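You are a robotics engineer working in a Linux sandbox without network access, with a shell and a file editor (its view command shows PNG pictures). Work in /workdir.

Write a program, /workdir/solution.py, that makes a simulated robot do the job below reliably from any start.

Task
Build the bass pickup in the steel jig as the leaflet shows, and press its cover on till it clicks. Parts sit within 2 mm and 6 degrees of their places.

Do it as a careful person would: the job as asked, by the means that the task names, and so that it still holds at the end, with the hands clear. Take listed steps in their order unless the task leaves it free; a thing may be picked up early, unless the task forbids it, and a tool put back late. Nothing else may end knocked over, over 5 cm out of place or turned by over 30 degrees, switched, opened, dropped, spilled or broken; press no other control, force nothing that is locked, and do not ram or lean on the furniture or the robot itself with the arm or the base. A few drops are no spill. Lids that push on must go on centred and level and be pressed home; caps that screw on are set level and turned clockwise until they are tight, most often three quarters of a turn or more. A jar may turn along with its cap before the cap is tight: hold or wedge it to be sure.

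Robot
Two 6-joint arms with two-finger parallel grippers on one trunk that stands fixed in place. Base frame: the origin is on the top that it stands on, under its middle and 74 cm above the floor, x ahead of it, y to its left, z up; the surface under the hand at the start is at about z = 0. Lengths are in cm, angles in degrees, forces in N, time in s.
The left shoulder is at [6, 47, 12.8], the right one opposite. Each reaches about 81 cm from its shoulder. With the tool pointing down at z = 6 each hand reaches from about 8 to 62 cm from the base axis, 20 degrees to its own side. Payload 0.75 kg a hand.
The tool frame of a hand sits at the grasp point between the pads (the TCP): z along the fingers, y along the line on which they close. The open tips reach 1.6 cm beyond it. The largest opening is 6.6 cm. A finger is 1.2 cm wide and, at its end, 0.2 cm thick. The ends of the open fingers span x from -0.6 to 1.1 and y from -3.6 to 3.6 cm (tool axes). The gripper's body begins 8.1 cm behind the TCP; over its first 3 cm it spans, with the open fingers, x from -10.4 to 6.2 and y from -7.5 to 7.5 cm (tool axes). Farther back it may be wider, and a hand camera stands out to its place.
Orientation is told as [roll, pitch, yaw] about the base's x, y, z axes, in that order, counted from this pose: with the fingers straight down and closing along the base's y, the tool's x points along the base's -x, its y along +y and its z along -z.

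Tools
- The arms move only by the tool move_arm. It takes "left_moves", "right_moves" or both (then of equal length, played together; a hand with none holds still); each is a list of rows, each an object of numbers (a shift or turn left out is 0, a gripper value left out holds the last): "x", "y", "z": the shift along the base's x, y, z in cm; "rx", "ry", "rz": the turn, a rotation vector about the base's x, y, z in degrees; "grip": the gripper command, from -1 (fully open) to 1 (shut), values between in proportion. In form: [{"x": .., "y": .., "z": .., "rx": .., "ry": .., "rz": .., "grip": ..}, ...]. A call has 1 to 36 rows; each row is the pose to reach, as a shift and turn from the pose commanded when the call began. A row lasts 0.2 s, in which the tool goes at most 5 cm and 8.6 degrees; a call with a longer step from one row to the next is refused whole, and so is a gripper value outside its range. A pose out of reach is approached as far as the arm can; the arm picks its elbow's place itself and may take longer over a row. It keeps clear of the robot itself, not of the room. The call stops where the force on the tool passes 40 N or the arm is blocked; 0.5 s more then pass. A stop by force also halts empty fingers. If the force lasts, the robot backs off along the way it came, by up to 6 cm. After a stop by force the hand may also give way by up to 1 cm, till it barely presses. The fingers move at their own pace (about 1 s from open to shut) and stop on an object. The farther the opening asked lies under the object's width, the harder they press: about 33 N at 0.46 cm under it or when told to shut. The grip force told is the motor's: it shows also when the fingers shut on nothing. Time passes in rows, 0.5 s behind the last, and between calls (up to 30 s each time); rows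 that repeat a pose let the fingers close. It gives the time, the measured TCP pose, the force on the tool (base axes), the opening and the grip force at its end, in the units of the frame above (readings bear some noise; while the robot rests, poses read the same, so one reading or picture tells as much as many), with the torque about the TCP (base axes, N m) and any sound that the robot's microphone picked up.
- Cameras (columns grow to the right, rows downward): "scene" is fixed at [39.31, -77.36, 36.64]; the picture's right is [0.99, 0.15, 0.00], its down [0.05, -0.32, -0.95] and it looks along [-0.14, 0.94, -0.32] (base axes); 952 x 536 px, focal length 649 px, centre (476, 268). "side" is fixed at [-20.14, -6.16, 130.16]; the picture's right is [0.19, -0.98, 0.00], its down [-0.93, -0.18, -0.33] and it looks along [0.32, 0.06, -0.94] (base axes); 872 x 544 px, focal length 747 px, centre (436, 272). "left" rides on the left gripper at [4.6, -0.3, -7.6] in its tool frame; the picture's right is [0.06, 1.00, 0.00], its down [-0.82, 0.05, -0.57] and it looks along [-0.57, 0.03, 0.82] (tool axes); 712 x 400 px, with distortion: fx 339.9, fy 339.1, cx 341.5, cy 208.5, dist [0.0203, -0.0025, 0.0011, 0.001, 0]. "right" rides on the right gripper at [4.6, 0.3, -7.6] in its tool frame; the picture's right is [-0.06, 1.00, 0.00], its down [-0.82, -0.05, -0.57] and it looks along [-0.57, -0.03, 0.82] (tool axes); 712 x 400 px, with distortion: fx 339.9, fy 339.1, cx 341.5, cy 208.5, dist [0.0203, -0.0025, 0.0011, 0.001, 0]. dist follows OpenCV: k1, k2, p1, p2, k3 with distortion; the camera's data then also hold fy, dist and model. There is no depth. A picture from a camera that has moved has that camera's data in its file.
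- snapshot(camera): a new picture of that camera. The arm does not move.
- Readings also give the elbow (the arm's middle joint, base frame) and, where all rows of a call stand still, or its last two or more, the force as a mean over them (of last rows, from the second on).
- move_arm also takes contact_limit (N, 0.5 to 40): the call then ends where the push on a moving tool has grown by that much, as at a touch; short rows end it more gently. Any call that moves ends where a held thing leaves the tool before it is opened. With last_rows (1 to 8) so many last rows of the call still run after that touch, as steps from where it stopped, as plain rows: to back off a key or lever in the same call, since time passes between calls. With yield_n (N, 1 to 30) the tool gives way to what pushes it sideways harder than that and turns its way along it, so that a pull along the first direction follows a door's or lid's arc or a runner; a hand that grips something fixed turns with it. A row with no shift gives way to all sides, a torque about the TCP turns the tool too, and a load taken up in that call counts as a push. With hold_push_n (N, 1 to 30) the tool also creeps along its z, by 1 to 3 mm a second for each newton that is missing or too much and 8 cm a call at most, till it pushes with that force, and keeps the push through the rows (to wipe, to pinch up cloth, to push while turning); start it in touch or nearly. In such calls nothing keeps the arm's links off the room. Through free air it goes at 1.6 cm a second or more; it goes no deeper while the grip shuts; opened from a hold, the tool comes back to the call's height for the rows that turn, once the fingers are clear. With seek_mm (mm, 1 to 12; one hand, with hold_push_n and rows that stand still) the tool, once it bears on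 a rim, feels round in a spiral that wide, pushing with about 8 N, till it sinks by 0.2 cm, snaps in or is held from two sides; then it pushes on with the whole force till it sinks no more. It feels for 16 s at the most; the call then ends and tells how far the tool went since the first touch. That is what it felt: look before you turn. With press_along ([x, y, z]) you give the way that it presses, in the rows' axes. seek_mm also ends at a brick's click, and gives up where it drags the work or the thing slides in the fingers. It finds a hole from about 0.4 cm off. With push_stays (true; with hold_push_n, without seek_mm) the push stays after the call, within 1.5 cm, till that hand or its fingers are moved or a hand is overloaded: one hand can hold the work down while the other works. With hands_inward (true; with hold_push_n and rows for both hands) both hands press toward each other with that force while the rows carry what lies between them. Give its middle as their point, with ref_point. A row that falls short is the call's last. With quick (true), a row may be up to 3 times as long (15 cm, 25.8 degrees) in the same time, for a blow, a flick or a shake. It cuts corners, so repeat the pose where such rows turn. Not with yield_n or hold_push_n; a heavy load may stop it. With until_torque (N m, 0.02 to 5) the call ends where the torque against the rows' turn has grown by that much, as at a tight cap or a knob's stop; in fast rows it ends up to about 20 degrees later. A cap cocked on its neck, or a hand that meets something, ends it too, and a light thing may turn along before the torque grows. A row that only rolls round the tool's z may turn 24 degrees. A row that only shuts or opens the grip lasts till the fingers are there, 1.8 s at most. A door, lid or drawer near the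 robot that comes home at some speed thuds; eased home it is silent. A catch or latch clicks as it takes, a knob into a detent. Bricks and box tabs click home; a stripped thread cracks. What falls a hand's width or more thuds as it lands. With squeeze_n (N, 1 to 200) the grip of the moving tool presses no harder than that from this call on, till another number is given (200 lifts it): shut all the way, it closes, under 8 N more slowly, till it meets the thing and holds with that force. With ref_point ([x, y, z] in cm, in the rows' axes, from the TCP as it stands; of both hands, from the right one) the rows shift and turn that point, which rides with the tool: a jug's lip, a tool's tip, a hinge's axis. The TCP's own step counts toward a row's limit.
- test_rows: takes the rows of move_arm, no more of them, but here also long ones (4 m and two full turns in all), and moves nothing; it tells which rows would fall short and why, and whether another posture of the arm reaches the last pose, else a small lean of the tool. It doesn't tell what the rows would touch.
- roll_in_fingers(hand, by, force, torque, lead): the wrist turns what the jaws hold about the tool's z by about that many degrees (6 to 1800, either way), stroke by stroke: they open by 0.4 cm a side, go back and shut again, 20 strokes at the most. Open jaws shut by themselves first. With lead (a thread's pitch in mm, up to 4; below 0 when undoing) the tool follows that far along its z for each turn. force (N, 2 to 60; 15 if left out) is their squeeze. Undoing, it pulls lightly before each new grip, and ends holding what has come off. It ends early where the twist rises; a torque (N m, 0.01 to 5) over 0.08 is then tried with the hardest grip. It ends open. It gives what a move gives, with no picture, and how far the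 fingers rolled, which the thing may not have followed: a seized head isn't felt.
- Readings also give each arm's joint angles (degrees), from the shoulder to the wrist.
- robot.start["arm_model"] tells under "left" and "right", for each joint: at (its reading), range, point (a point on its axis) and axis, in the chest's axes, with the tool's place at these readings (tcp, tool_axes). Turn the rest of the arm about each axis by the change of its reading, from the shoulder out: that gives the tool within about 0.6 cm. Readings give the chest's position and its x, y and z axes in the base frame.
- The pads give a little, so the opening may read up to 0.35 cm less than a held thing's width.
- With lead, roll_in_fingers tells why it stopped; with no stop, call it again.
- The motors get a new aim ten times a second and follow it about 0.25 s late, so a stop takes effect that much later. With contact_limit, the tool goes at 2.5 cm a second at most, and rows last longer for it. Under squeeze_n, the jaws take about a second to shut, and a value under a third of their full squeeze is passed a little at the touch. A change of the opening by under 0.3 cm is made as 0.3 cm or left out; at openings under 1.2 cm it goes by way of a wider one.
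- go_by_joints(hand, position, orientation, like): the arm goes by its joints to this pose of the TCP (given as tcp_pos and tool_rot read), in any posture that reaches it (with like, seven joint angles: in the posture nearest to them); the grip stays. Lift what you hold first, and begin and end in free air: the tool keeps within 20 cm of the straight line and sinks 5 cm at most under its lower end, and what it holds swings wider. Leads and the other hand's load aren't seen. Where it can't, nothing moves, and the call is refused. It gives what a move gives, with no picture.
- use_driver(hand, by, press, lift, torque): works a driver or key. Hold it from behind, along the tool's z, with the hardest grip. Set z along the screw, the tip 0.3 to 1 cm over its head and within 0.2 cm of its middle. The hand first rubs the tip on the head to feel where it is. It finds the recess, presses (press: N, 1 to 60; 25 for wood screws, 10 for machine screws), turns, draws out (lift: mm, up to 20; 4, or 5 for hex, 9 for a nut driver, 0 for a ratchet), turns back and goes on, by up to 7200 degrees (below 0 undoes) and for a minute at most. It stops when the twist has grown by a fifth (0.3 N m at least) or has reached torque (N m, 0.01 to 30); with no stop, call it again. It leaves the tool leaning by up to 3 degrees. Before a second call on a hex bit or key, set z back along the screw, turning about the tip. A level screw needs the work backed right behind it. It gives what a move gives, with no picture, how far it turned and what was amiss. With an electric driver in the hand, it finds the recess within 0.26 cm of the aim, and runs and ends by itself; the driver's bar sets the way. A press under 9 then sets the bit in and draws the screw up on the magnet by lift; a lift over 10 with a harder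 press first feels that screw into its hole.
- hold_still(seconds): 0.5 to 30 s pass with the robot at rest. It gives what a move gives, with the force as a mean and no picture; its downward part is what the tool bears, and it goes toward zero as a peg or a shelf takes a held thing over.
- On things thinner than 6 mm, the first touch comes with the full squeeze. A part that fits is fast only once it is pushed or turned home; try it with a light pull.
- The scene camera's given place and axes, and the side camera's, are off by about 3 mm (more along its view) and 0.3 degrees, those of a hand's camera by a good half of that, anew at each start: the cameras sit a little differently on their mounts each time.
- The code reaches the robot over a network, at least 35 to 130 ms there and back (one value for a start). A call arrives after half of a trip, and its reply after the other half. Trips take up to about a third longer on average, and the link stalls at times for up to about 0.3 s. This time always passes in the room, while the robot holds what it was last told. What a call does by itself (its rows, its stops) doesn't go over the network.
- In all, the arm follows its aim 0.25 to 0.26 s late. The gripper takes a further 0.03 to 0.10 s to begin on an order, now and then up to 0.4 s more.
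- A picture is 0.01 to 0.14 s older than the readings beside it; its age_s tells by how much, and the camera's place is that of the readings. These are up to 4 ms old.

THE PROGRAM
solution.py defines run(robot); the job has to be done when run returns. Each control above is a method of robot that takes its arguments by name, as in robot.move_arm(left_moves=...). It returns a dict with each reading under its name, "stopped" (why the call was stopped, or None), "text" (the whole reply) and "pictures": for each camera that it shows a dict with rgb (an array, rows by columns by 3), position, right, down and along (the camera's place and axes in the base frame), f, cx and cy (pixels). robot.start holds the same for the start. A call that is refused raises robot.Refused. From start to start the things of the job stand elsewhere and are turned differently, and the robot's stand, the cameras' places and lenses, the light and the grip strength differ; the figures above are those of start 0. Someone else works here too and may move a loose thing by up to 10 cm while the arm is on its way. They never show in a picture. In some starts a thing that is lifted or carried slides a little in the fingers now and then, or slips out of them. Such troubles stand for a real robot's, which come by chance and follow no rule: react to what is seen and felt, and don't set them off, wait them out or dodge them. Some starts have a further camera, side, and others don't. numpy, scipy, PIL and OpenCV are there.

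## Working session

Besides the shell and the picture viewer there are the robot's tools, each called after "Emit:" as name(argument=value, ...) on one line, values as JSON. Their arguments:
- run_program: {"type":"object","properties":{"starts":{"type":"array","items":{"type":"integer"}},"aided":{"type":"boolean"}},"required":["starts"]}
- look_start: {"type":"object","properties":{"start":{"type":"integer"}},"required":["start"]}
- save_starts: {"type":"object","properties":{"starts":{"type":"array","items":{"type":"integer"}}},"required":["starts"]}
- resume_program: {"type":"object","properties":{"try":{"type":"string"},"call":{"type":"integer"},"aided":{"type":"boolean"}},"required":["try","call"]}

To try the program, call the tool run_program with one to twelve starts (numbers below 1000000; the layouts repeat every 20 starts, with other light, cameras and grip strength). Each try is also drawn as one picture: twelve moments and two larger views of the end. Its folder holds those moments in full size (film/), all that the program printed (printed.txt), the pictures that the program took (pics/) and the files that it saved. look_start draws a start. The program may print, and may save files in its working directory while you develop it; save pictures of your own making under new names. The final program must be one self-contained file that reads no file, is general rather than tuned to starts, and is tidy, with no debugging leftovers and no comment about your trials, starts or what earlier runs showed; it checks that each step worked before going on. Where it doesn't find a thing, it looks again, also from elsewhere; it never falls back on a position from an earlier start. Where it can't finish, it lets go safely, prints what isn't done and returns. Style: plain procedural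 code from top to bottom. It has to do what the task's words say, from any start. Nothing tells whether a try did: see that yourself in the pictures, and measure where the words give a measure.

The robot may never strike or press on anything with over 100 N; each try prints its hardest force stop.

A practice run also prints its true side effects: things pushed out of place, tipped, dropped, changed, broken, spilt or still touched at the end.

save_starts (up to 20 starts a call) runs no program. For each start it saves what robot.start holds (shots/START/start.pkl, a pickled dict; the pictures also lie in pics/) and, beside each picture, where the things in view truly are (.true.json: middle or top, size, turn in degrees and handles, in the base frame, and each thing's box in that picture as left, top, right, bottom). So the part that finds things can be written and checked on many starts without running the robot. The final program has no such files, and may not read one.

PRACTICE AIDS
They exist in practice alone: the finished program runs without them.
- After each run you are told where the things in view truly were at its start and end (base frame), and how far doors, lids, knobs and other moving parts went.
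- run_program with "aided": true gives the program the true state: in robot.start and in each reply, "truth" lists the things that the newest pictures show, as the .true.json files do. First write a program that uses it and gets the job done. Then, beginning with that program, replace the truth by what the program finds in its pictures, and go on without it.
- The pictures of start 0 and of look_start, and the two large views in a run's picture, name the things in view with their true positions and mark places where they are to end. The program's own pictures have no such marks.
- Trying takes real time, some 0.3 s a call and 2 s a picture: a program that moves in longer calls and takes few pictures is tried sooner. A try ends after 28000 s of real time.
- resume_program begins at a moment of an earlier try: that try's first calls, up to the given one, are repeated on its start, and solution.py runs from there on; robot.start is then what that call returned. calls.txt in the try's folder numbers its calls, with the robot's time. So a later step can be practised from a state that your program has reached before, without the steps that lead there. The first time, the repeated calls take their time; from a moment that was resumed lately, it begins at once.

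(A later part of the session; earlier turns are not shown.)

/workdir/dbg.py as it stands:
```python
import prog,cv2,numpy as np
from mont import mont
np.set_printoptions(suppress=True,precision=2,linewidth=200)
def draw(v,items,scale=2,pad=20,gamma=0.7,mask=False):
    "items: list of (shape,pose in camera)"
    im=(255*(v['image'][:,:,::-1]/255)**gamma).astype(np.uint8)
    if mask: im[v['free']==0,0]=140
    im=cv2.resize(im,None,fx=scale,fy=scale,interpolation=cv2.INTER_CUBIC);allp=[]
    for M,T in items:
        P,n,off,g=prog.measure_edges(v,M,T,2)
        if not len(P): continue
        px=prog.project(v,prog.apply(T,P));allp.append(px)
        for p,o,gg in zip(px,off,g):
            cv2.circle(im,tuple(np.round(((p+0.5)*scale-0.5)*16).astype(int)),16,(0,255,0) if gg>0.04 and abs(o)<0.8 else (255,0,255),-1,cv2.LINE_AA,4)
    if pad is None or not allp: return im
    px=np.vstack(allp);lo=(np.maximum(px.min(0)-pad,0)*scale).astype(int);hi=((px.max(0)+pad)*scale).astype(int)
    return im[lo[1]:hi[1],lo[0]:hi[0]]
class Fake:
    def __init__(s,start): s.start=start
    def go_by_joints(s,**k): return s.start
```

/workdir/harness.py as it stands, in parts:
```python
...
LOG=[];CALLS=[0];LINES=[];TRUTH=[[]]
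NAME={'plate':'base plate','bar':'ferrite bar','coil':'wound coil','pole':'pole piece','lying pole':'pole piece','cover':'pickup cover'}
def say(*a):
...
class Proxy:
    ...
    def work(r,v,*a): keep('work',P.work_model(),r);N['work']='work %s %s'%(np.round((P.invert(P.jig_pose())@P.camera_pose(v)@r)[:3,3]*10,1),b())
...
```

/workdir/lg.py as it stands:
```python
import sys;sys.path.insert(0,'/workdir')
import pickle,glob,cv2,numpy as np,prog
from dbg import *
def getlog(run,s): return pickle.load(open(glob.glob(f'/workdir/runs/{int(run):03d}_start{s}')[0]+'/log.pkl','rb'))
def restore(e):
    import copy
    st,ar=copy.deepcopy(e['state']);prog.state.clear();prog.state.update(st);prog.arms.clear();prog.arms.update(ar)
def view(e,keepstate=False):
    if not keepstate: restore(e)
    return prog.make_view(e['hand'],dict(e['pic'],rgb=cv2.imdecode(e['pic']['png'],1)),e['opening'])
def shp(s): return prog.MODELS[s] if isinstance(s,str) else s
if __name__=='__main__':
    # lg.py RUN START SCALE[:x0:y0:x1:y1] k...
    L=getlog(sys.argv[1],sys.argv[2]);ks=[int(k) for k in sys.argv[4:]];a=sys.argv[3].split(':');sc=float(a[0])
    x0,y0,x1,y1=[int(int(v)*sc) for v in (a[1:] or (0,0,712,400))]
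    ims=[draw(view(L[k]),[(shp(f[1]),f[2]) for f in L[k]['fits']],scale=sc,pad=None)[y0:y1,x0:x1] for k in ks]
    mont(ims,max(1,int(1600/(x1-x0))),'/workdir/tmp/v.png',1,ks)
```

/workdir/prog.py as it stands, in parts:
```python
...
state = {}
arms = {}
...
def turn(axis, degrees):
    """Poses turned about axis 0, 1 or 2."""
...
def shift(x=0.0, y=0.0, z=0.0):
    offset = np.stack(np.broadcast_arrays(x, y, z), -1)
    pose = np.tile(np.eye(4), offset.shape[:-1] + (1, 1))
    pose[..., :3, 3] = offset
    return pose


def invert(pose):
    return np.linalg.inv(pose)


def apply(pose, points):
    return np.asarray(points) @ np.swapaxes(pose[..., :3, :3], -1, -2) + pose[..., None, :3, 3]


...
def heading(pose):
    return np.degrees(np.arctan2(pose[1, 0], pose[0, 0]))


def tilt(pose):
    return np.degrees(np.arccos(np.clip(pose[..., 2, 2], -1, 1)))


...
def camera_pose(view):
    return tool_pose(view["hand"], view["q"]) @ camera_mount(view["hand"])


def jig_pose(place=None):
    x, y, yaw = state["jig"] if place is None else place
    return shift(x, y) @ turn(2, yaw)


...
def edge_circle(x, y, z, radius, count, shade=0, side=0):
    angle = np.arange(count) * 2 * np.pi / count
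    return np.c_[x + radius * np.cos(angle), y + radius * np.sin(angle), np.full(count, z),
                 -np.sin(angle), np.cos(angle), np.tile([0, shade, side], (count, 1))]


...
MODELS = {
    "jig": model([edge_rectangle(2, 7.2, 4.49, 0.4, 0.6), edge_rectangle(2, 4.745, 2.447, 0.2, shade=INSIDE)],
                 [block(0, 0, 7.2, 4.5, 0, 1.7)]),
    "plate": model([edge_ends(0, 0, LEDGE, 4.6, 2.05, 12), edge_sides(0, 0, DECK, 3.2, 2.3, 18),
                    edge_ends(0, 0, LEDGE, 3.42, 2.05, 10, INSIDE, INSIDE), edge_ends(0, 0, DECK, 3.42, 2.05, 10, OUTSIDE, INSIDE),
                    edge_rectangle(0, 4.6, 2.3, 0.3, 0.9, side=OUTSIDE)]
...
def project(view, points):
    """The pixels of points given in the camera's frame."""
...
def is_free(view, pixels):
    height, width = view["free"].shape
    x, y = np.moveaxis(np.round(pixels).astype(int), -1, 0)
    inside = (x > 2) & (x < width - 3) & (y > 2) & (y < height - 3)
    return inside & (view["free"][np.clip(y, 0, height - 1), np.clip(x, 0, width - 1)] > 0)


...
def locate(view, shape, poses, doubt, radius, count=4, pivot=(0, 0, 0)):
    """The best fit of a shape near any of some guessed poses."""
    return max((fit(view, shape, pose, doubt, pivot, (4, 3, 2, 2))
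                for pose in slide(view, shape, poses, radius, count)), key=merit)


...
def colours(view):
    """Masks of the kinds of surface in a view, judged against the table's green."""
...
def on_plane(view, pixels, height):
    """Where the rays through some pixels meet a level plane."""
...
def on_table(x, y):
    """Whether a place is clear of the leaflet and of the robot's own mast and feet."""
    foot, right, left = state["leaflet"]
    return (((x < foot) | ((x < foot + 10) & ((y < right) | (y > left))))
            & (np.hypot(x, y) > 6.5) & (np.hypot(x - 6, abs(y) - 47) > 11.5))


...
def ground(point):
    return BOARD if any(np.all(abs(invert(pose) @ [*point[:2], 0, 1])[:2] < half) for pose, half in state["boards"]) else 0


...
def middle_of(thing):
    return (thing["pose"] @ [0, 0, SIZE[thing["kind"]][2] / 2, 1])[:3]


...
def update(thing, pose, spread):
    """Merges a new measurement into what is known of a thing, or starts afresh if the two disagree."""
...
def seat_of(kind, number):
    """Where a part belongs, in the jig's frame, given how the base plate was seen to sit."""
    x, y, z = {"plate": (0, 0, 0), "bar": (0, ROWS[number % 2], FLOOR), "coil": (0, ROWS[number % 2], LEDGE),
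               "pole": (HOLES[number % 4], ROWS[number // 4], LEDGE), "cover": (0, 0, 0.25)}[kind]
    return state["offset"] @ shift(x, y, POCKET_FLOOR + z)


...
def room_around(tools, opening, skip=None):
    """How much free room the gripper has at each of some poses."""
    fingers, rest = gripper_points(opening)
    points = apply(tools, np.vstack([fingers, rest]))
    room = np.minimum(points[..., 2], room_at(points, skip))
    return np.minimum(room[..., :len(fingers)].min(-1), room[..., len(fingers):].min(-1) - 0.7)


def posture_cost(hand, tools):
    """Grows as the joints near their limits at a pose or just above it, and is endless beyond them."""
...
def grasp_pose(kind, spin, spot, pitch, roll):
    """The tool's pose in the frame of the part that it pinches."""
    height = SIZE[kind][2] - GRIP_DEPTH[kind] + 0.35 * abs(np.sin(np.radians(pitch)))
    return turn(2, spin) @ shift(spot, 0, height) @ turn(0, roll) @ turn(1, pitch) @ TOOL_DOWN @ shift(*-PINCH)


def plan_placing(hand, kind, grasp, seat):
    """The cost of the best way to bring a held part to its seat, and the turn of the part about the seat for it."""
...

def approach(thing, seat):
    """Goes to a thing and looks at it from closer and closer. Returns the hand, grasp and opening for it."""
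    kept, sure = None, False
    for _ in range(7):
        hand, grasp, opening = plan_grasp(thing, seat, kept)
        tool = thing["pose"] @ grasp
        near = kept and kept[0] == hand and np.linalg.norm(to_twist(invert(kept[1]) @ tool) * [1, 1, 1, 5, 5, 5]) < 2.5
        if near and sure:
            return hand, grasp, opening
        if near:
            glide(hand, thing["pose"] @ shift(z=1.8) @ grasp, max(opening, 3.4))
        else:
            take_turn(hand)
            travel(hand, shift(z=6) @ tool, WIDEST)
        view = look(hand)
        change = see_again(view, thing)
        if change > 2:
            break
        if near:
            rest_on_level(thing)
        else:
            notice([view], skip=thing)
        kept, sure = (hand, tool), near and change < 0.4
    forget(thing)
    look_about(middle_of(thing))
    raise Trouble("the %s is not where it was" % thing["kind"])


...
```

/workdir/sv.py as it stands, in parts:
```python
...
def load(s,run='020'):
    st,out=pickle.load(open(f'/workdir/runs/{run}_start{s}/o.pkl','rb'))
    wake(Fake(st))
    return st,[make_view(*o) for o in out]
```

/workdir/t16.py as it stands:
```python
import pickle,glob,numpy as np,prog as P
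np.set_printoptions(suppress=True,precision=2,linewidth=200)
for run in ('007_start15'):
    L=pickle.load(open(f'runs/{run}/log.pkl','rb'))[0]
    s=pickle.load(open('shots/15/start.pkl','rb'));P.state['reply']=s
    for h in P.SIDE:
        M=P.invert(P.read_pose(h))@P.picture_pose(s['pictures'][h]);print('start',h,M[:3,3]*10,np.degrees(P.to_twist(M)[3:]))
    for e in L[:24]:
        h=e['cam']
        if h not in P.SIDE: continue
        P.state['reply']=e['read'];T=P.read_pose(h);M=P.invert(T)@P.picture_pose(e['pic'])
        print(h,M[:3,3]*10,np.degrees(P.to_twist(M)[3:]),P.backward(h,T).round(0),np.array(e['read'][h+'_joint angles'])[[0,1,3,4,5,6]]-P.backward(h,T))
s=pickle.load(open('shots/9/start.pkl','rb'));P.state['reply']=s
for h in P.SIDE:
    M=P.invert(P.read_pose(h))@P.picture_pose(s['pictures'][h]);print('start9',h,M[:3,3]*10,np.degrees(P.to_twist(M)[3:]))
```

```bash
cd /workdir; sed -i "s/('007_start15')/('007_start15',)/" t16.py; python3 t16.py
```

```text
start left [ 47.16  -3.24 -76.02] [-27.98 -26.45  83.49]
start right [ 46.54   2.53 -76.6 ] [-26.76 -28.54  90.06]
left [ 46.97  -3.24 -75.84] [-27.99 -26.39  83.5 ] [70. 12. 90. -0. 78. 70.] [-0.    0.14 -0.07  0.05 -0.02  0.  ]
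left [ 46.63  -3.23 -75.77] [-27.97 -26.36  83.59] [57. 24. 83. 16. 85. 54.] [ 0.01  0.12 -0.02  0.08 -0.1  -0.11]
left [ 46.93  -3.27 -76.  ] [-27.97 -26.5   83.58] [ 68.  38.  55.   1. 109.  66.] [-0.06  0.06 -0.04  0.08 -0.05 -0.12]
left [ 46.93  -3.13 -75.58] [-28.02 -26.43  83.51] [ 56.   3. 110.  22.  58.  47.] [-0.02  0.16 -0.14  0.07  0.07 -0.15]
left [ 45.84  -3.5  -75.86] [-28.02 -26.48  83.57] [65. 11. 98.  1. 70. 20.] [-0.    0.13 -0.16  0.1   0.08 -0.07]
left [ 46.28  -3.23 -75.72] [-28.   -26.53  83.57] [ 62.  27.  63.   6. 108.  18.] [-0.06  0.11 -0.07  0.06 -0.03 -0.08]
left [ 46.31  -3.34 -76.38] [-28.14 -26.47  83.55] [ 61.   9.  96.   1.  77. -29.] [ 0.02  0.08 -0.08 -0.03 -0.02 -0.04]
left [ 45.95  -3.4  -75.86] [-28.09 -26.49  83.57] [ 62.  13.  97.   1.  70. -28.] [ 0.01  0.13 -0.11 -0.    0.05 -0.04]
left [ 45.94  -3.36 -75.77] [-28.11 -26.56  83.5 ] [ 63.  17.  97.   1.  66. -27.] [-0.03  0.07 -0.11  0.08 -0.01 -0.06]
left [ 45.94  -3.23 -76.31] [-28.11 -26.54  83.52] [ 59.   3.  94.   1.  85. -31.] [-0.06  0.1  -0.06  0.04  0.07 -0.08]
left [ 46.16  -3.46 -76.  ] [-28.14 -26.56  83.59] [ 68.  34.  61.  -8. 108. -22.] [ 0.06 -0.    0.08 -0.02 -0.12 -0.05]
left [ 46.23  -3.41 -75.77] [-28.09 -26.48  83.51] [ 55.   1. 114.  11.  55. -41.] [-0.02  0.13 -0.1  -0.05 -0.    0.01]
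left [ 45.94  -3.4  -76.21] [-28.14 -26.28  83.56] [ 77.  12.  97. -19.  76. -10.] [-0.03  0.07 -0.13  0.04 -0.04 -0.1 ]
left [ 46.04  -3.36 -76.09] [-28.1  -26.59  83.52] [ 53.  29.  71.  13. 100. -35.] [-0.03  0.05 -0.06  0.02  0.04 -0.01]
left [ 46.74  -3.17 -76.05] [-27.98 -26.4   83.56] [70. 12. 92. -1. 75. 70.] [-0.05  0.11 -0.14  0.11 -0.01 -0.12]
left [ 47.4   -2.82 -75.99] [-28.   -26.44  83.58] [ 69.  19.  88.  -2.  73. 114.] [ 0.03  0.1  -0.06 -0.04 -0.12 -0.05]
left [ 47.1   -2.28 -75.82] [-28.1  -26.31  83.6 ] [ 67.  25.  71.  -3.  85. 157.] [-0.03  0.06 -0.04  0.06 -0.1  -0.06]
left [ 46.94  -2.47 -76.35] [-28.07 -26.36  83.59] [ 66.  25.  83.  -3.  75. 157.] [-0.02  0.05 -0.08  0.02 -0.02 -0.12]
left [ 46.56  -2.33 -76.02] [-28.03 -26.34  83.56] [ 66.  24.  89.  -3.  70. 157.] [-0.05  0.08  0.01  0.02 -0.18 -0.09]
left [ 46.81  -2.4  -75.68] [-28.05 -26.32  83.53] [ 59.   4. 108.  13.  49. 142.] [-0.04  0.17 -0.08  0.11 -0.11 -0.06]
left [ 47.01  -2.53 -76.12] [-28.11 -26.34  83.62] [ 55.  22.  80.  15.  79. 141.] [-0.03  0.11 -0.13  0.04  0.05 -0.08]
left [ 47.02  -3.16 -76.14] [-28.06 -26.42  83.52] [70. 12. 92. -1. 75. 71.] [ 0.05  0.18 -0.17  0.04 -0.01  0.04]
right [ 46.7    2.96 -76.6 ] [-26.76 -28.49  90.17] [66. 27. 74. 18. 65. 62.] [-0.04  0.13 -0.1   0.14  0.03 -0.09]
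right [ 46.53   2.58 -76.63] [-26.76 -28.44  90.16] [72. 44. 45.  1. 91. 28.] [ 0.03  0.17 -0.25  0.03  0.19 -0.08]
start9 left [ 47.06  -3.32 -76.05] [-27.98 -26.5   83.62]
start9 right [ 46.66   2.85 -76.62] [-26.85 -28.54  90.24]
```

```bash
cd /workdir; for d in runs/019* runs/02[0-2]*; do [ -f $d/log.txt ] && echo $d picks $(grep -c picked $d/log.txt) left $(grep -c "REPLY.*left the tool" $d/log.txt) slipped $(grep -c "slipped" $d/log.txt) thud $(grep -ci "thud" $d/log.txt); done; grep -h -A1 picked runs/019*/log.txt runs/02[0-2]*/log.txt | grep "held mm" | awk '{gsub(/[\[\]]/," "); if (($6*$6+$8*$8)>2.0 || $11*$11>9) print}' | cut -c1-140 | head -40; awk '$1>=285 && $1<=450' runs/022_start3/log.txt | grep -v settle | grep -v "held mm"| cut -c1-170 | (head -8; tail -22)
```

```text
runs/021_start0 picks 7 left 0 slipped 0 thud 0
runs/021_start9 picks 12 left 0 slipped 0 thud 0
runs/022_start0 picks 16 left 1 slipped 0 thud 0
runs/022_start10 picks 18 left 0 slipped 0 thud 0
runs/022_start3 picks 15 left 2 slipped 0 thud 0
runs/022_start9 picks 22 left 0 slipped 0 thud 0
 242 #124 v39   held mm  -0.2  3.1  0.7  deg  -0.   6.2 -0.8  share 0.91 n 46 w 1.08
 520 #290 v60   held mm  -1.2  2.9  1.4  deg  0.2 0.5 0.2  share 0.89 n 46 w 1.08
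 896 #502 v87   held mm   0.5  2.2 -2.1  deg  -0.2 -2.3  0.5  share 0.78 n 124 w 2.14
1096 #629 v110   held mm  -2.7  4.5  0.8  deg  -0.  -0.1  0.   share 0.75 n 7 w 0.78
 194 #95 v29   held mm  -0.6 -0.2  1.3  deg  -1.2  0.7  0.2  share 1.00 n 49 w 1.08
 498 #293 v67   held mm  -4.3 -1.3 -2.4  deg  -0.1 -0.   0.   share 0.53 n 14 w 0.78
 612 #368 v83   held mm  -4.8  0.2 -4.4  deg   0.   0.2 -0.   share 0.77 n 13 w 0.81
 691 #418 v93   held mm   0.1 -5.4 -4.5  deg  -0.1 -0.  -0.   share 0.78 n 18 w 0.81
 733 #446 v100   held mm  -2.4 -3.9 -4.1  deg  -0.2  0.  -0.   share 0.64 n 14 w 0.78
 182 #88 v32    held mm   0.8 -0.2 -1.5  deg   0.1  5.7 -0.2  sh 0.76/169 pinch  -4.06  0.01  0.39  w 4.53
 489 #292 v94    held mm  -2.8 -0.1  0.1  deg  -0.2 10.   0.   sh 0.69/32 pinch  0.1  0.01 1.28  w 0.81
1078 #648 v178    held mm  -1.6  0.5 -0.5  deg  -0.3  2.2 -0.   sh 0.76/28 pinch   0.05 -0.06  1.34  w 0.81
1156 #691 v190    held mm   2.3 -4.7  0.6  deg  -0.4 -9.9 -0.   sh 0.85/22 pinch  -0.07  0.46  1.25  w 0.78
 208 #119 v46    held mm  0.  0.2 1.5  deg  -0.5  0.3 -0.5  sh 0.97/38 pinch   0.01 -0.03  0.23  w 1.07
 371 #218 v76    held mm  0.6 0.4 1.3  deg   0.8  0.4 -0.1  sh 0.92/116 pinch  -1.03 -0.03  0.79  w 2.15
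 973 #714 v241    held mm  -1.   0.1  1.1  deg   0.9  0.6 -0.7  sh 0.95/119 pinch  -0.96 -0.    0.79  w 2.13
1276 #901 v292    held mm   2.4 -0.1  0.7  deg  -0.  -0.7  0.   sh 1.00/24 pinch  -0.3   0.01  1.26  w 0.81
 285 #153 v44   again 0.13 coil [25.01 25.    1.64] sh 0.82/112 | est-true [0.  1.5 0. ] tilt 2/0
 288 #155 v45   again 0.04 coil [25.01 24.96  1.64] sh 0.72/124 | est-true [0.  1.5 0. ] tilt 2/0
 295 #159 v45  picked left w 2.12 pinch [-1.03  0.    0.94] axis [-0.  0. -1.] q [ 47.   1. 129.   5.  52. 134.]
 300 #161 v46   aim side 0.40 h 1.67 work [-0.3  0.3  0.2] sh 0.84/94 | est-true [-0.3  1.6  0.2] tilt 0/2 F [-1.9, 7.2, -2.4]
 300 #161 v46    lift 0.00
 304 #165 v47   aim side 0.13 h 0.95 work [-0.4  0.2 -0.3] sh 0.83/84 | est-true [-0.4  1.6  0.2] tilt 1/1 F [2.2, -6.7, 4.3]
 311 #170 v48   aim side 0.09 h 0.96 work [-0.5  0.1 -0.2] sh 0.85/85 | est-true [-0.3  1.6  0.2] tilt 1/2 F [-1.3, 0.5, 0.2]
 311 #171 v49   aim side 0.08 h 0.98 work [-0.4  0.  -0.2] sh 0.81/84 | est-true [-0.4  1.6  0.2] tilt 1/2 F [-1.3, 0.5, 0.2]grep: runs/019*/log.txt: No such file or directory
```

```bash
cd /workdir; awk '$1>=355 && $1<=455' runs/022_start3/log.txt | grep -v settle | cut -c1-200 | head -40; python3 - <<'E'
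from lg import *
L=getlog(22,3)
for k in (65,67,68,69,70,71,72,73,74,75):
    T=L[k]['truth'];T=T['things'] if isinstance(T,dict) else T
    print(k,[(t['centre'],t.get('tilt'),t.get('yaw',t.get('turn'))) for t in T if t['name']=='wound coil'])
print(T[0])
E
python3 lg.py 22 3 1 67 69 71 73
```

```text
 357 #212 v65  seated coil mm [-1.4 -0.1  3.5] deg [0.1 5.7 0. ] sh 0.83/192 | est-true [-0.4  1.7 -0.1] tilt 6/6
 357 #212 v65 TROUBLE in inspect the coil sits badly
 361 #214 v66   again 0.08 coil [18.49  2.63  3.83] sh 0.78/130 | est-true [-0.4  1.6 -0.1] tilt 7/6
 365 #216 v67   again 0.03 coil [18.49  2.61  3.86] sh 0.76/118 | est-true [-0.4  1.6 -0. ] tilt 7/6
 377 #223 v67  picked left w 2.14 pinch [-0.89  0.    0.71] axis [ 0.01  0.   -1.  ] q [ 72.  23.  92.   6.  60. 160.]
 377 #224 v67 REPLY move_arm stopped in row 7 (left hand): the held thing left the tool; the commanded pose is now the measured one []
 381 #226 v67 TROUBLE in send the left arm was stopped: stopped in row 7 (left hand): the held thing left the tool; the commanded pose is now the measured one
 392 #232 v69  looked about [18.55  2.36  9.94] co[ 33. -26.   2.]0.94 co[20.1 23.3  1.5]0.91 po[11.1 -9.6  1.9]0.71 po[11.2 24.6  1.6]0.53 po[ 25.4 -11.2   1.9]0.71 po[27.5 -7.5  0.6]0.50 po[  1.6 -2
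 399 #235 v70   again 0.09 coil [20.17 23.23  1.62] sh 0.97/126 | est-true [-0.  -0.3  0. ] tilt 1/0
 403 #237 v71   again 0.03 coil [20.16 23.2   1.63] sh 0.95/128 | est-true [-0.  -0.3  0. ] tilt 1/0
 410 #241 v71  picked left w 2.14 pinch [-1.   -0.    0.81] axis [ 0. -0. -1.] q [ 59.  -2. 132.   2.  50. 148.]
 410 #242 v71 REPLY move_arm stopped in row 13 (left hand): the held thing left the tool; the commanded pose is now the measured one []
 416 #244 v71 TROUBLE in send the left arm was stopped: stopped in row 13 (left hand): the held thing left the tool; the commanded pose is now the measured one
 428 #251 v73  looked about [19.87  6.85 10.41] co[ 33. -26.   2.]0.94 po[11.1 -9.6  1.9]0.71 po[11.2 24.6  1.6]0.53 po[ 25.4 -11.2   1.9]0.71 po[27.5 -7.5  0.6]0.50 po[  1.6 -28.9   0.9]0.71 po[  2.7
 436 #254 v74   again 0.13 coil [20.14 11.6   2.57] sh 0.94/135 | est-true [-0.3 -0.3  0.1] tilt 14/13
 439 #256 v75   again 0.03 coil [20.14 11.58  2.6 ] sh 0.96/124 | est-true [-0.3 -0.3  0.1] tilt 13/13
 448 #261 v75  picked left w 2.12 pinch [-1.05  0.    0.97] axis [-0.  0. -1.] q [ 63.   8. 118.  12.  44. 151.]
 452 #263 v76    held mm [ 0.9 -0.4  0.2] deg [-1.4 -0.2  0.1] sh 0.94/114 pinch [-1.14  0.02  0.95] w 2.12
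 452 #263 v76   aim side 0.20 h 1.66 work [-0.7  0.1 -0. ] sh 0.87/90 | est-true [-0.4 -0.1  0.1] tilt 1/2 F [-1.4, 4.4, -2.1]
 452 #263 v76    lift 0.00
65 [([20.2, 23.5, 1.6], 0, -90.0), ([18.9, 1.0, 3.9], 6, -90.0)]
67 [([20.2, 23.5, 1.6], 0, -90.0), ([18.9, 1.0, 3.9], 6, -90.0)]
68 [([20.2, 23.5, 1.6], 0, -90.0), ([18.8, 1.3, 3.4], 0, -88.0)]
69 [([20.2, 23.5, 1.6], 0, -90.0), ([18.8, 1.3, 3.4], 0, -88.0)]
70 [([20.2, 23.5, 1.6], 0, -90.0), ([18.8, 1.3, 3.4], 0, -88.0)]
71 [([20.2, 23.5, 1.6], 0, -90.0), ([18.8, 1.3, 3.4], 0, -88.0)]
72 [([20.4, 11.9, 2.5], 13, -83.0), ([18.8, 1.3, 3.4], 0, -88.0)]
73 [([20.4, 11.9, 2.5], 13, -83.0), ([18.8, 1.3, 3.4], 0, -88.0)]
74 [([20.4, 11.9, 2.5], 13, -83.0), ([18.8, 1.3, 3.4], 0, -88.0)]
75 [([20.4, 11.9, 2.5], 13, -83.0), ([18.8, 1.3, 3.4], 0, -88.0)]
{'name': 'base plate', 'centre': [20.0, 3.0, 2.6], 'size': [9.2, 4.6, 1.8], 'yaw': -90.0, 'tilt': 0, 'foot_top_z': [1.8, 3.5]}
```

View /workdir/tmp/v.png

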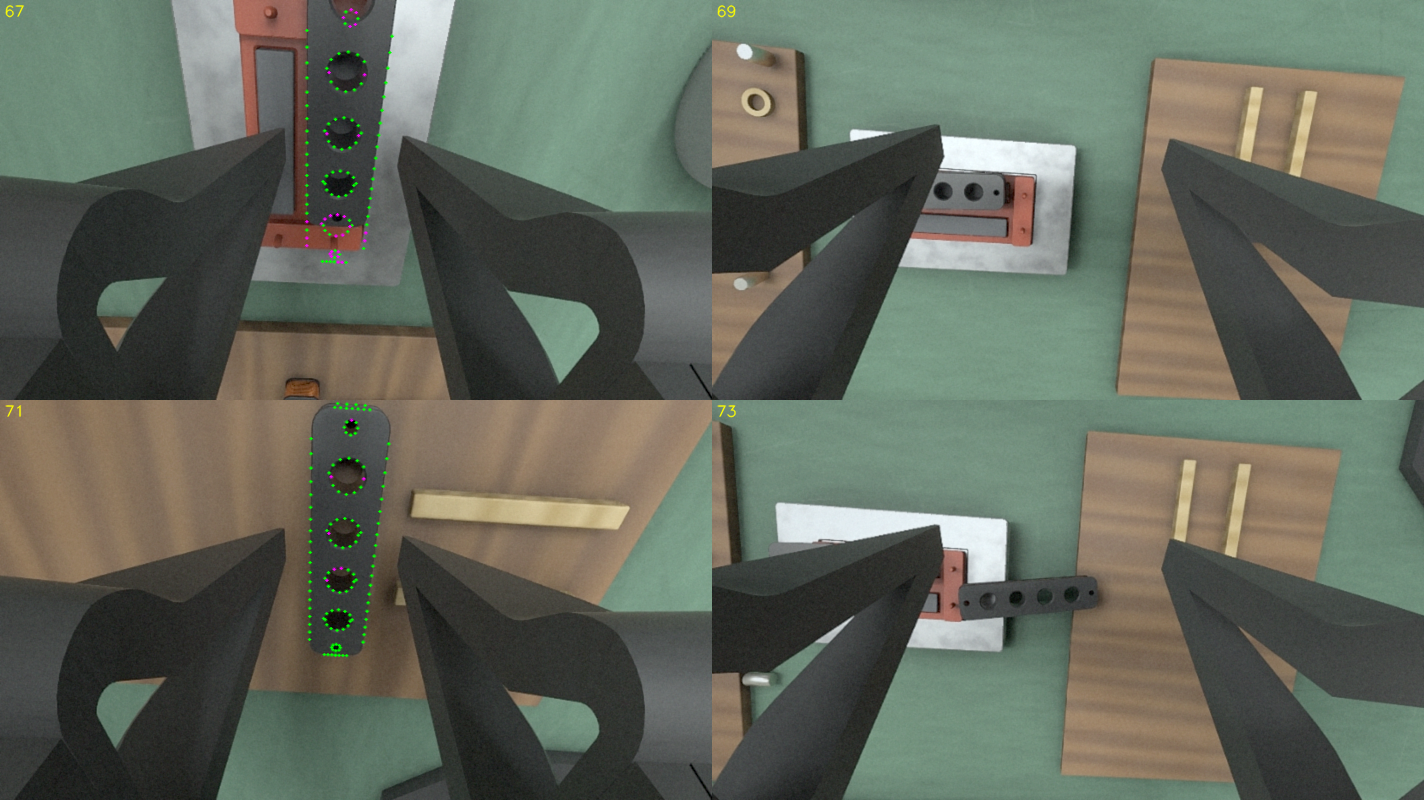

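```bash
cd /workdir; cat > t17.py <<'E'
from lg import *
import pickle
P=prog;np.set_printoptions(suppress=True,precision=2,linewidth=200)
JIG={0:(30,3),9:(25,-2),10:(35,8)}
rows=[];tiles=[]
for run,s in ((22,0),(22,9),(22,10),(21,9),(21,0)):
    L=getlog(run,s)
    for k,e in enumerate(L):
        f={t[0]:t for t in e['fits']}
        if 'work' not in f or e['by']!='inspect' or len(e['state'][0]['built'])<5 or len(e['state'][0]['built'])>12: continue
        v=view(e);S=P.state;work=f['work'][2]
        T=e['truth'];T=T['things'] if isinstance(T,dict) else T
        if not T: continue
        poles=np.array([t['centre'] for t in T if t['name']=='pole piece']).reshape(-1,3)
        g=v['image'].mean(2)
        for n in range(8):
            seat=P.seat_of('pole',n);tp=(P.shift(*JIG[s])@P.turn(2,90)@seat@[0,0,.9,1])[:3]
            occ=len(poles) and np.linalg.norm(poles-tp,axis=1).min()<0.3
            def samp(pts):
                px=P.project(v,P.apply(work@seat,pts));fr=P.is_free(v,px)
                if fr.mean()<0.7: return None
                return cv2.remap(g,px[fr][None].astype(np.float32),None,cv2.INTER_LINEAR)[0]
            disc=samp(np.vstack([P.edge_circle(0,0,1.8,r,12)[:,:3] for r in (0.12,0.28)]))
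            face=samp(P.edge_circle(0,0,1.3,0.85,24)[:,:3])
            if disc is None or face is None: continue
            m=P.fit(v,P.MODELS['pole'],work@seat,[0.02,0.02,0.1,0.005,0.005,0.005],(0,0,1.8),(3,2,2))
            c=P.project(v,P.apply(work@seat,[[0,0,1.8]]))[0]
            rows.append((run,s,k,n,occ,n==len(S['built'])-5,np.percentile(disc,30)/np.median(face),np.median(disc)/np.median(face),m['share'],c[0],c[1]))
R=np.array(rows,float);pickle.dump(R,open('tmp/holes.pkl','wb'))
for name,sel in (('empty',R[:,4]==0),('filled new',(R[:,4]==1)&(R[:,5]==1)),('filled old',(R[:,4]==1)&(R[:,5]==0))):
    print(name,sel.sum())
    for j in (6,7,8): print('  ',np.percentile(R[sel,j],[0,5,25,50,75,95,100]))
print(R[(R[:,4]==1)&(R[:,6]<1.35)]);print(R[(R[:,4]==0)&(R[:,6]>1.05)])
E
python3 t17.py
```

```text
empty 74
   [0.06 0.1  0.24 0.35 0.43 0.53 0.57]
   [0.07 0.12 0.27 0.42 0.52 0.6  0.68]
   [0.21 0.31 0.45 0.54 0.61 0.72 0.88]
filled new 24
   [0.81 1.3  1.71 2.04 2.74 3.03 4.01]
   [0.83 1.33 1.85 2.24 2.94 3.14 4.09]
   [0.36 0.43 0.58 0.71 0.94 1.   1.  ]
filled old 61
   [0.85 1.18 1.96 2.74 3.22 3.49 4.92]
   [0.99 1.22 2.04 2.82 3.27 3.68 4.99]
   [0.23 0.39 0.67 0.88 1.   1.   1.  ]
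[[ 22.     0.   109.     1.     1.     1.     1.28   1.31   0.36 356.74 115.27]
 [ 22.     0.   134.     1.     1.     1.     0.81   0.83   0.58 348.05 121.27]
 [ 22.     0.   160.     1.     1.     0.     0.88   0.99   0.39 275.29  69.37]
 [ 22.     0.   166.     1.     1.     0.     0.85   1.2    0.54 280.4   62.04]
 [ 22.     0.   175.     1.     1.     0.     1.24   1.26   0.62 279.81 116.52]
 [ 22.     0.   187.     1.     1.     0.     1.34   1.56   0.33 286.05 166.44]
 [ 22.    10.    94.     0.     1.     0.     1.16   1.22   0.88 338.91 182.04]
 [ 22.    10.   101.     1.     1.     0.     1.21   1.26   0.71 342.44 185.98]
 [ 22.    10.   209.     5.     1.     0.     1.18   1.2    0.67 359.28 231.94]]
[]
```

```bash
cd /workdir; cat > t18.py <<'E'
# collect crops of true poles (standing / lying) with truth
from lg import *
P=prog;np.set_printoptions(suppress=True,precision=2,linewidth=200)
import random
tiles={0:[],1:[]}
for run,s in ((22,0),(22,10),(22,3),(22,9)):
    L=getlog(run,s)
    for k,e in enumerate(L):
        if e['by'] not in('sweep','look_at','approach') or not e['truth'] or (s in(3,9) and k>310): continue
        if k<30: 
            st=next(x for x in L if x['by']=='approach');restore(st);v=view(e,True)
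        else: v=view(e)
        T=e['truth'];T=T['things'] if isinstance(T,dict) else T
        C=P.invert(P.camera_pose(v))
        for t in T:
            if t['name']!='pole piece' or t['centre'][2]>3: continue
            p=P.apply(C,[t['centre']]);px=P.project(v,p)
            if p[0,2]<3 or not P.is_free(v,px)[0] or p[0,2]>34: continue
            r=int(340/p[0,2]*2);x,y=px[0]
            im=cv2.getRectSubPix(v['image'].astype(np.uint8),(2*r,2*r),(float(x),float(y)))
            im=cv2.resize(im,(130,130),interpolation=cv2.INTER_CUBIC)[...,::-1].copy()
            cv2.putText(im,'%d/%d z%d'%(s,k,p[0,2]),(2,11),0,0.38,(0,255,255))
            tiles[int(t['tilt']>45)].append(im)
random.seed(1);print(len(tiles[0]),len(tiles[1]))
A=random.sample(tiles[0],48)+random.sample(tiles[1],60)
cv2.imwrite('tmp/v.png',np.vstack([np.hstack(A[i:i+12]) for i in range(0,108,12)]))
E
python3 t18.py
```

```text
234 119
```

View /workdir/tmp/v.png

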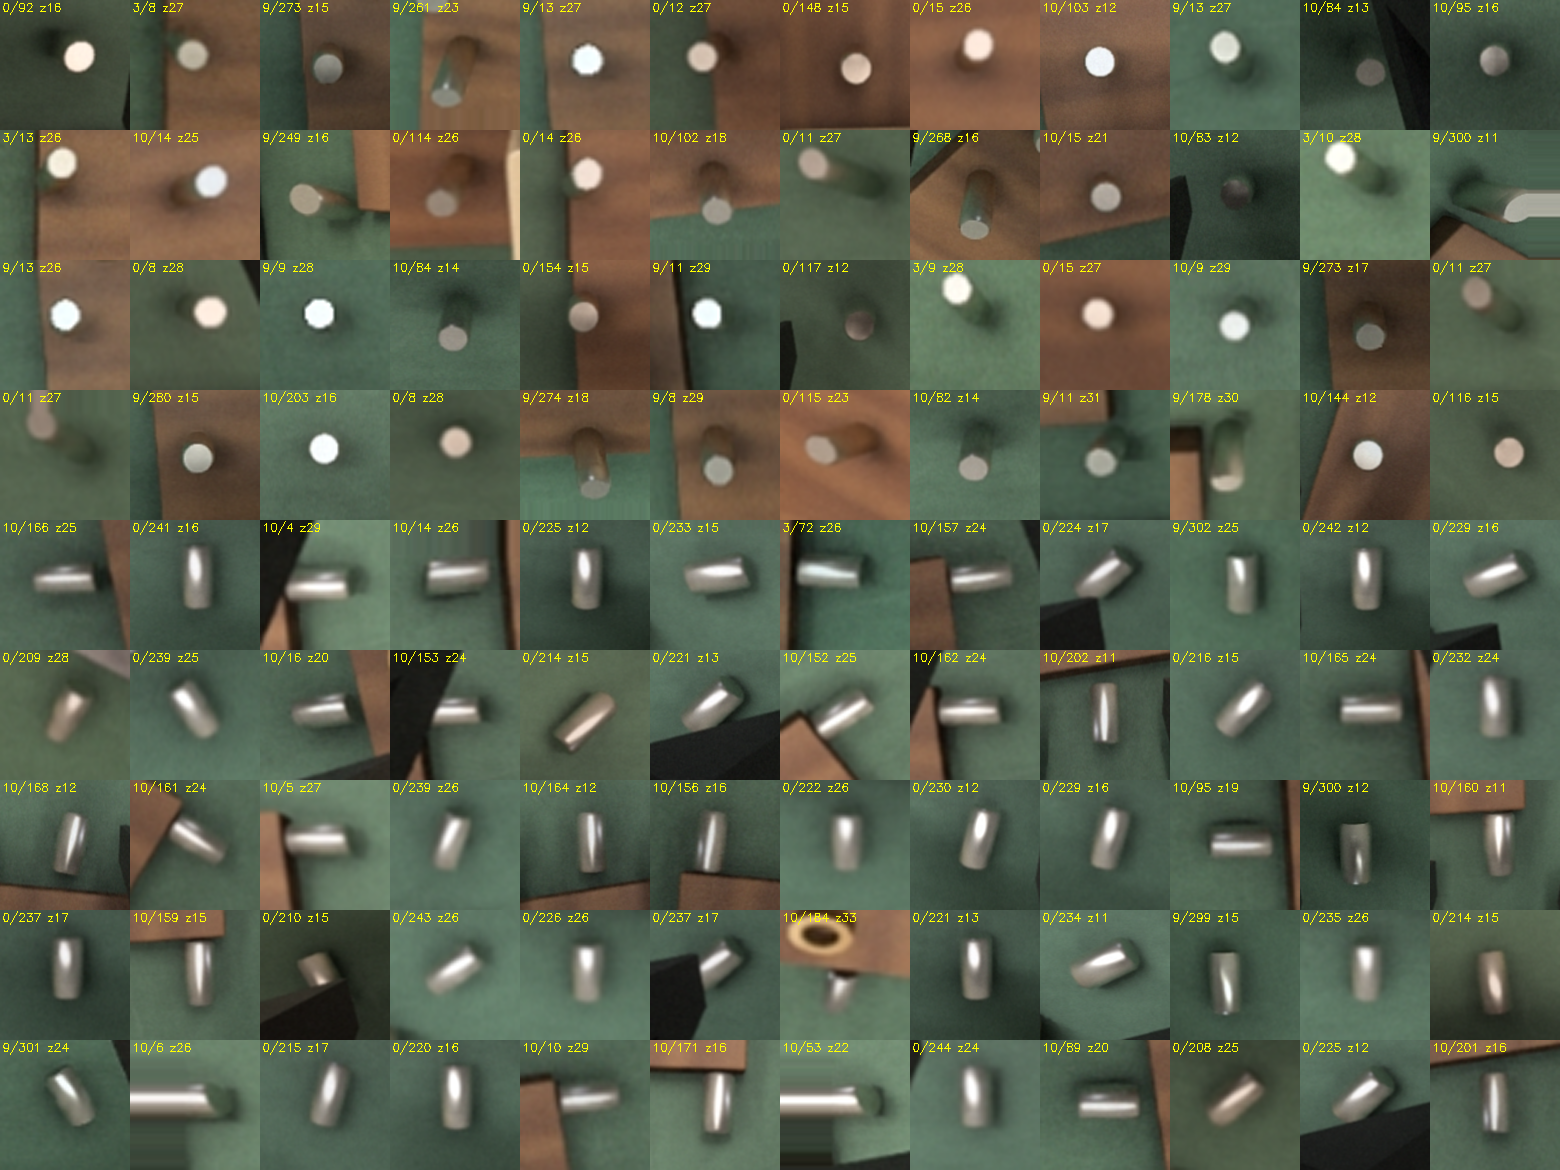

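```bash
cd /workdir; cat > t19.py <<'E'
from lg import *
P=prog;np.set_printoptions(suppress=True,precision=2,linewidth=200)
def show():
    for t in P.state['things']: print('  ',t['kind'],P.middle_of(t),round(P.heading(t['pose'])),round(float(P.tilt(t['pose']))),round(t['merit'],2))
def why(t,seat):
    g=P.grasp_pose('bar',np.array([0,180]),0,0,0);tools=t['pose']@g
    print('room',P.room_around(tools,2.3,t),P.room_around(tools,1.2,t),[P.posture_cost(h,tools) for h in P.SIDE],[P.plan_placing(h,'bar',g[0],seat)[0] for h in P.SIDE])
st,ar=pickle.load(open('runs/022_start10/ck_132.pkl','rb'));P.state.update(st);P.arms.update(ar);show()
for t in P.state['things']:
    if t['kind']=='bar': why(t,P.jig_pose()@P.seat_of('bar',1))
L=getlog(22,9)
for k in (157,158,159):
    restore(L[k]);print(k,L[k]['by'],P.state['leaflet']);
    for t in P.state['things']:
        if t['kind']=='bar': print(P.middle_of(t),t['merit']);why(t,P.jig_pose()@P.seat_of('bar',1))
show()
E
python3 t19.py;  awk '$1>=581 && $1<=612' runs/022_start9/log.txt | cut -c1-200; python3 lg.py 22 9 1 156 157 158 159
```

```text
   cover [41.84 -6.99  2.16] 39 0 0.95
   coil [26.79 37.49  1.26] 63 8 0.88
   coil [37.45 21.96  1.57] 74 0 0.88
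   bar [32.17 27.17  1.69] 89 0 0.81
   bar [32.02 27.25  1.91] 89 0 0.77
   pole [24.91 -2.51  0.42] 0 0 0.53
   pole [28.18 25.01  1.87] 0 0 0.54
   pole [ 18.18 -24.99   0.93] 0 0 0.71
   pole [ 21.7  -22.99   0.91] 0 0 0.71
   pole [ 25.27 -26.46   0.9 ] 0 0 0.71
   pole [ 37.34 -17.13   1.75] 0 0 0.71
   pole [ 41.38 -16.99   1.77] 0 0 0.71
   pole [ 49.38 -15.57   1.73] 0 0 0.71
   pole [ 35.87 -20.91   0.89] 0 0 0.53
room [0.39 0.39] [-0.16 -0.16] [array([0., 0.]), array([inf, inf])] [np.float64(0.0004897959183673472), np.float64(inf)]
room [0.39 0.39] [-0.16 -0.16] [array([0., 0.]), array([inf, inf])] [np.float64(0.0004897959183673472), np.float64(inf)]
157 approach (np.float64(42.75), np.float64(-23.75), np.float64(20.5))
[34.59 -0.69  0.26] 1
room [0.24 0.24] [0.24 0.24] [array([0., 0.]), array([ 0., inf])] [np.float64(0.0004897959183673472), np.float64(0.0004897959183673472)]
158 approach (np.float64(42.75), np.float64(-23.75), np.float64(20.5))
[34.92 -0.04  0.45] 1
room [0.43 0.43] [0.43 0.43] [array([0., 0.]), array([ 0., inf])] [np.float64(0.0004897959183673472), np.float64(0.0004897959183673472)]
159 look_at (np.float64(42.75), np.float64(-23.75), np.float64(20.5))
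   cover [ 29.7  -20.28   2.3 ] 110 1 0.94
   coil [20.89 28.12  1.25] 0 28 0.89
   coil [17.84 11.09  1.57] 25 2 0.82
   pole [ 27.73 -12.79   0.96] 0 0 0.71
   pole [ 10.37 -25.09   0.89] 0 0 0.71
   pole [ 19.81 -35.16   0.91] 0 0 0.71
   pole [ 25.44 -30.17   1.86] 0 0 0.71
   pole [ 29.37 -29.64   1.89] 0 0 0.71
   pole [ 11.03 -20.75   0.91] 0 0 0.71
   pole [ 40.14 -14.     0.97] 0 0 0.71
   pole [ 38.53 -28.39   1.84] 0 0 0.71
 581 #452 v155 TROUBLE in insert the bar does not go into its seat
 581 #452 v155  place bar [35.  0.] 60
 591 #456 v155    settle mm [ 0.2  1.5 -2. ] [0.4 0.3 0.2]
 598 #460 v156   again 0.81 bar [34.59 -0.69  0.26] sh 0.89/41 | est-true [-0.7 -0.4 -0.1] tilt 0/0
 602 #462 v157   again 0.75 bar [34.92 -0.04  0.45] sh 0.93/54 | est-true [-0.4  0.3  0.1] tilt 0/0
 604 #464 v158   again 0.86 bar [34.54 -0.7   0.04] sh 0.86/43 | est-true [-0.8 -0.4 -0.4] tilt 0/0
 604 #464 v158 TROUBLE in plan_grasp neither hand can take the bar where it lies
 604 #464 v158 TROUBLE in plan_grasp neither hand can take the bar where it lies
 612 #468 v160  searched ('bar', 1) co[ 29.7 -20.3   2.3]0.94 co[20.9 28.1  1.2]0.89 co[17.8 11.1  1.6]0.88 po[ 27.7 -12.8   1. ]0.71 po[ 10.4 -25.1   0.9]0.71 po[ 19.8 -35.2   0.9]0.71 po[ 25.4 -30.2
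```

View /workdir/tmp/v.png

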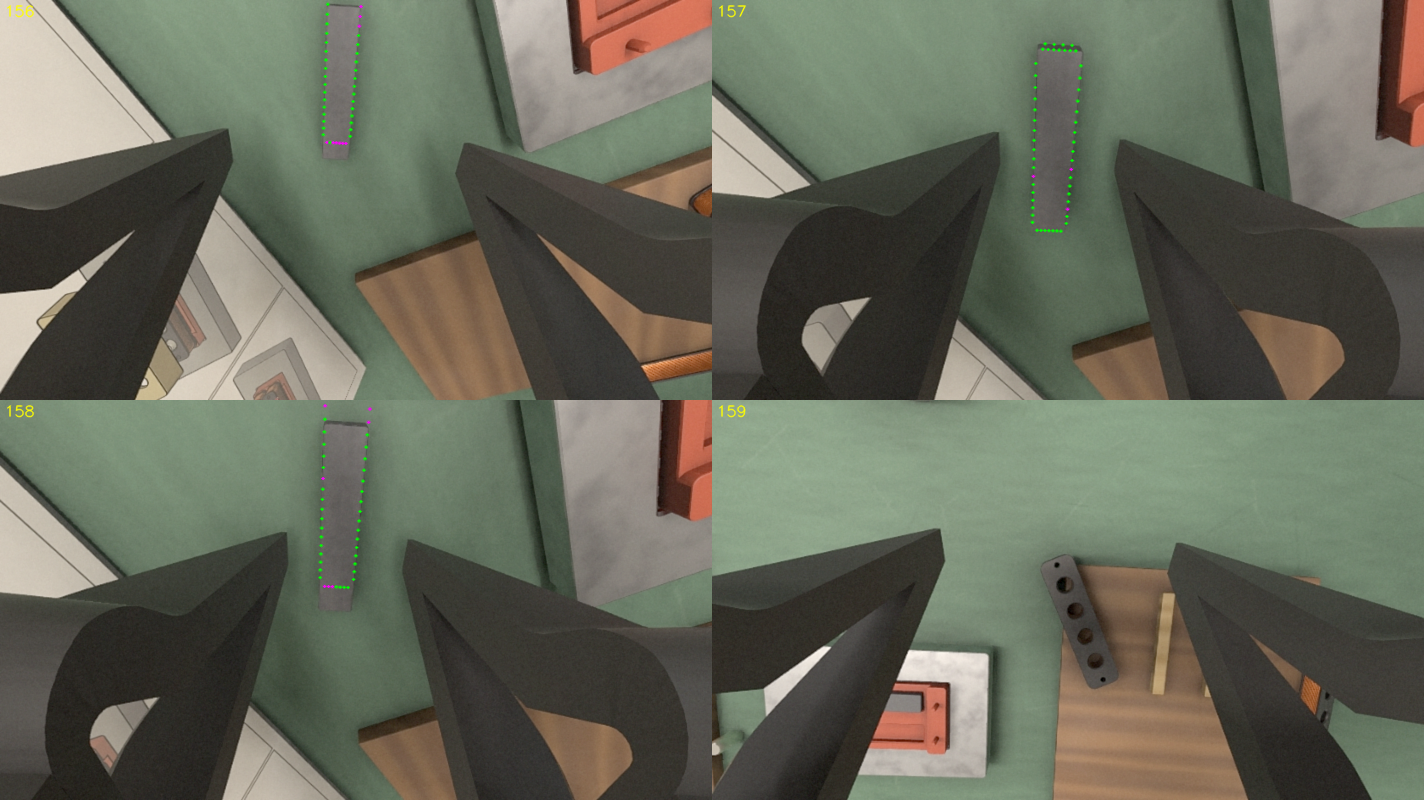

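```bash
cd /workdir; cat > ev.py <<'E'
"dev: iterate over logged free-hand views with truth"
from lg import *
P=prog;np.set_printoptions(suppress=True,precision=2,linewidth=200)
def things(e):
    T=e['truth'];return (T['things'] if isinstance(T,dict) else T) or []
def views(sets=((22,0,999),(22,10,999),(22,3,80),(22,9,310),(21,9,999)),by=('sweep','look_at','approach'),step=1):
    for run,s,top in sets:
        L=getlog(run,s);st=next(x for x in L if x['by']=='approach');k0=next(i for i,x in enumerate(L) if x is st)
        for k,e in list(enumerate(L))[:top:step]:
            if e['by'] not in by or not e['truth']: continue
            if k<k0: restore(st);v=view(e,True)
            else: v=view(e)
            yield '%d/%d/%d'%(run,s,k),e,v
E
cat > t20.py <<'E'
from ev import *
from prog import *
rows=[];tags=[]
for tag,e,v in views():
    to_camera=invert(camera_pose(v));T=[t for t in things(e) if t['name']=='pole piece']
    c=colours(v);logs=np.log(cv2.GaussianBlur(v["image"],(0,0),1.0)+6)
    tone=np.dstack([logs[...,0]-logs[...,1],logs[...,2]-logs[...,1],logs[...,1]]);red,blue,light=np.moveaxis(tone-arms[v['hand']]['table tone'],-1,0)
    mask=cv2.morphologyEx((c['steel']*v['free']).astype(np.uint8),cv2.MORPH_OPEN,np.ones((3,3)))
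    _,lab,stats,middles=cv2.connectedComponentsWithStats(mask)
    for i,(area,middle) in enumerate(zip(stats[:,4],middles)):
        if not i or area>4000: continue
        p=on_plane(v,middle,1.3)[0];z=(to_camera@[*p,1])[2];scale=340/max(z,3)
        if scale<7 or not .12<area/scale**2<3 or not on_table(*p[:2]) or np.hypot(*(p[:2]-state['jig'][:2]))<8: continue
        yy,xx=np.nonzero(lab==i);pts=on_plane(v,np.c_[xx,yy],1.3)[:,:2];w=np.sqrt(np.linalg.eigvalsh(np.cov(pts.T)))
        cls=-1
        for t in T:
            top=np.array(t['centre'])+[0,0,.9 if t['tilt']<45 else .3];px=project(v,apply(to_camera,[top]))[0]
            if np.linalg.norm(px-middle)<1.0*scale: cls=int(t['tilt']>45)
        st=to_camera@shift(*on_plane(v,middle,ground(on_plane(v,middle,2.25)[0])+1.8)[0])@shift(z=-1.8)
        ly=to_camera@shift(*on_plane(v,middle,ground(on_plane(v,middle,1.25)[0])+.8)[0])@shift(z=-.8)
        m=locate(v,MODELS['pole'],[st],[1,1,.35,.02,.02,.01],int(.7*scale),2)
        m2=locate(v,MODELS["lying pole"],ly@turn(2,np.arange(0,180,15)),[1,1,0.3,0.01,0.02,0.2],int(0.5*scale),3,(0,0,0.475))
        g=v['image'].mean(2)[yy,xx]
        rows.append((cls,z,w[0],w[1],w[1]/w[0],m['share'],m['count'],m2['share'],m2['count'],np.percentile(g,90)/np.median(g)));tags.append((tag,middle))
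R=np.array(rows);pickle.dump((R,tags),open('tmp/blobs.pkl','wb'))
for cls in (0,1,-1):
    S=R[R[:,0]==cls];print(cls,len(S))
    for j,n in enumerate('z w0 w1 ratio sh cnt sh2 cnt2 shine'.split()): print('  ',n,np.percentile(S[:,j+1],[0,2,5,25,50,75,95,98,100]))
E
export OMP_NUM_THREADS=1 OPENBLAS_NUM_THREADS=1; time python3 t20.py
```

```text
Traceback (most recent call last):
  File "/workdir/ev.py", line 8, in views
    L=getlog(run,s);st=next(x for x in L if x['by']=='approach');k0=next(i for i,x in enumerate(L) if x is st)
                       ~~~~^^^^^^^^^^^^^^^^^^^^^^^^^^^^^^^^^^^^^
StopIteration

The above exception was the direct cause of the following exception:

Traceback (most recent call last):
  File "/workdir/t20.py", line 4, in <module>
    for tag,e,v in views():
                   ~~~~~^^
RuntimeError: generator raised StopIteration

real	1m3.611s
user	1m2.086s
sys	0m1.107s
```

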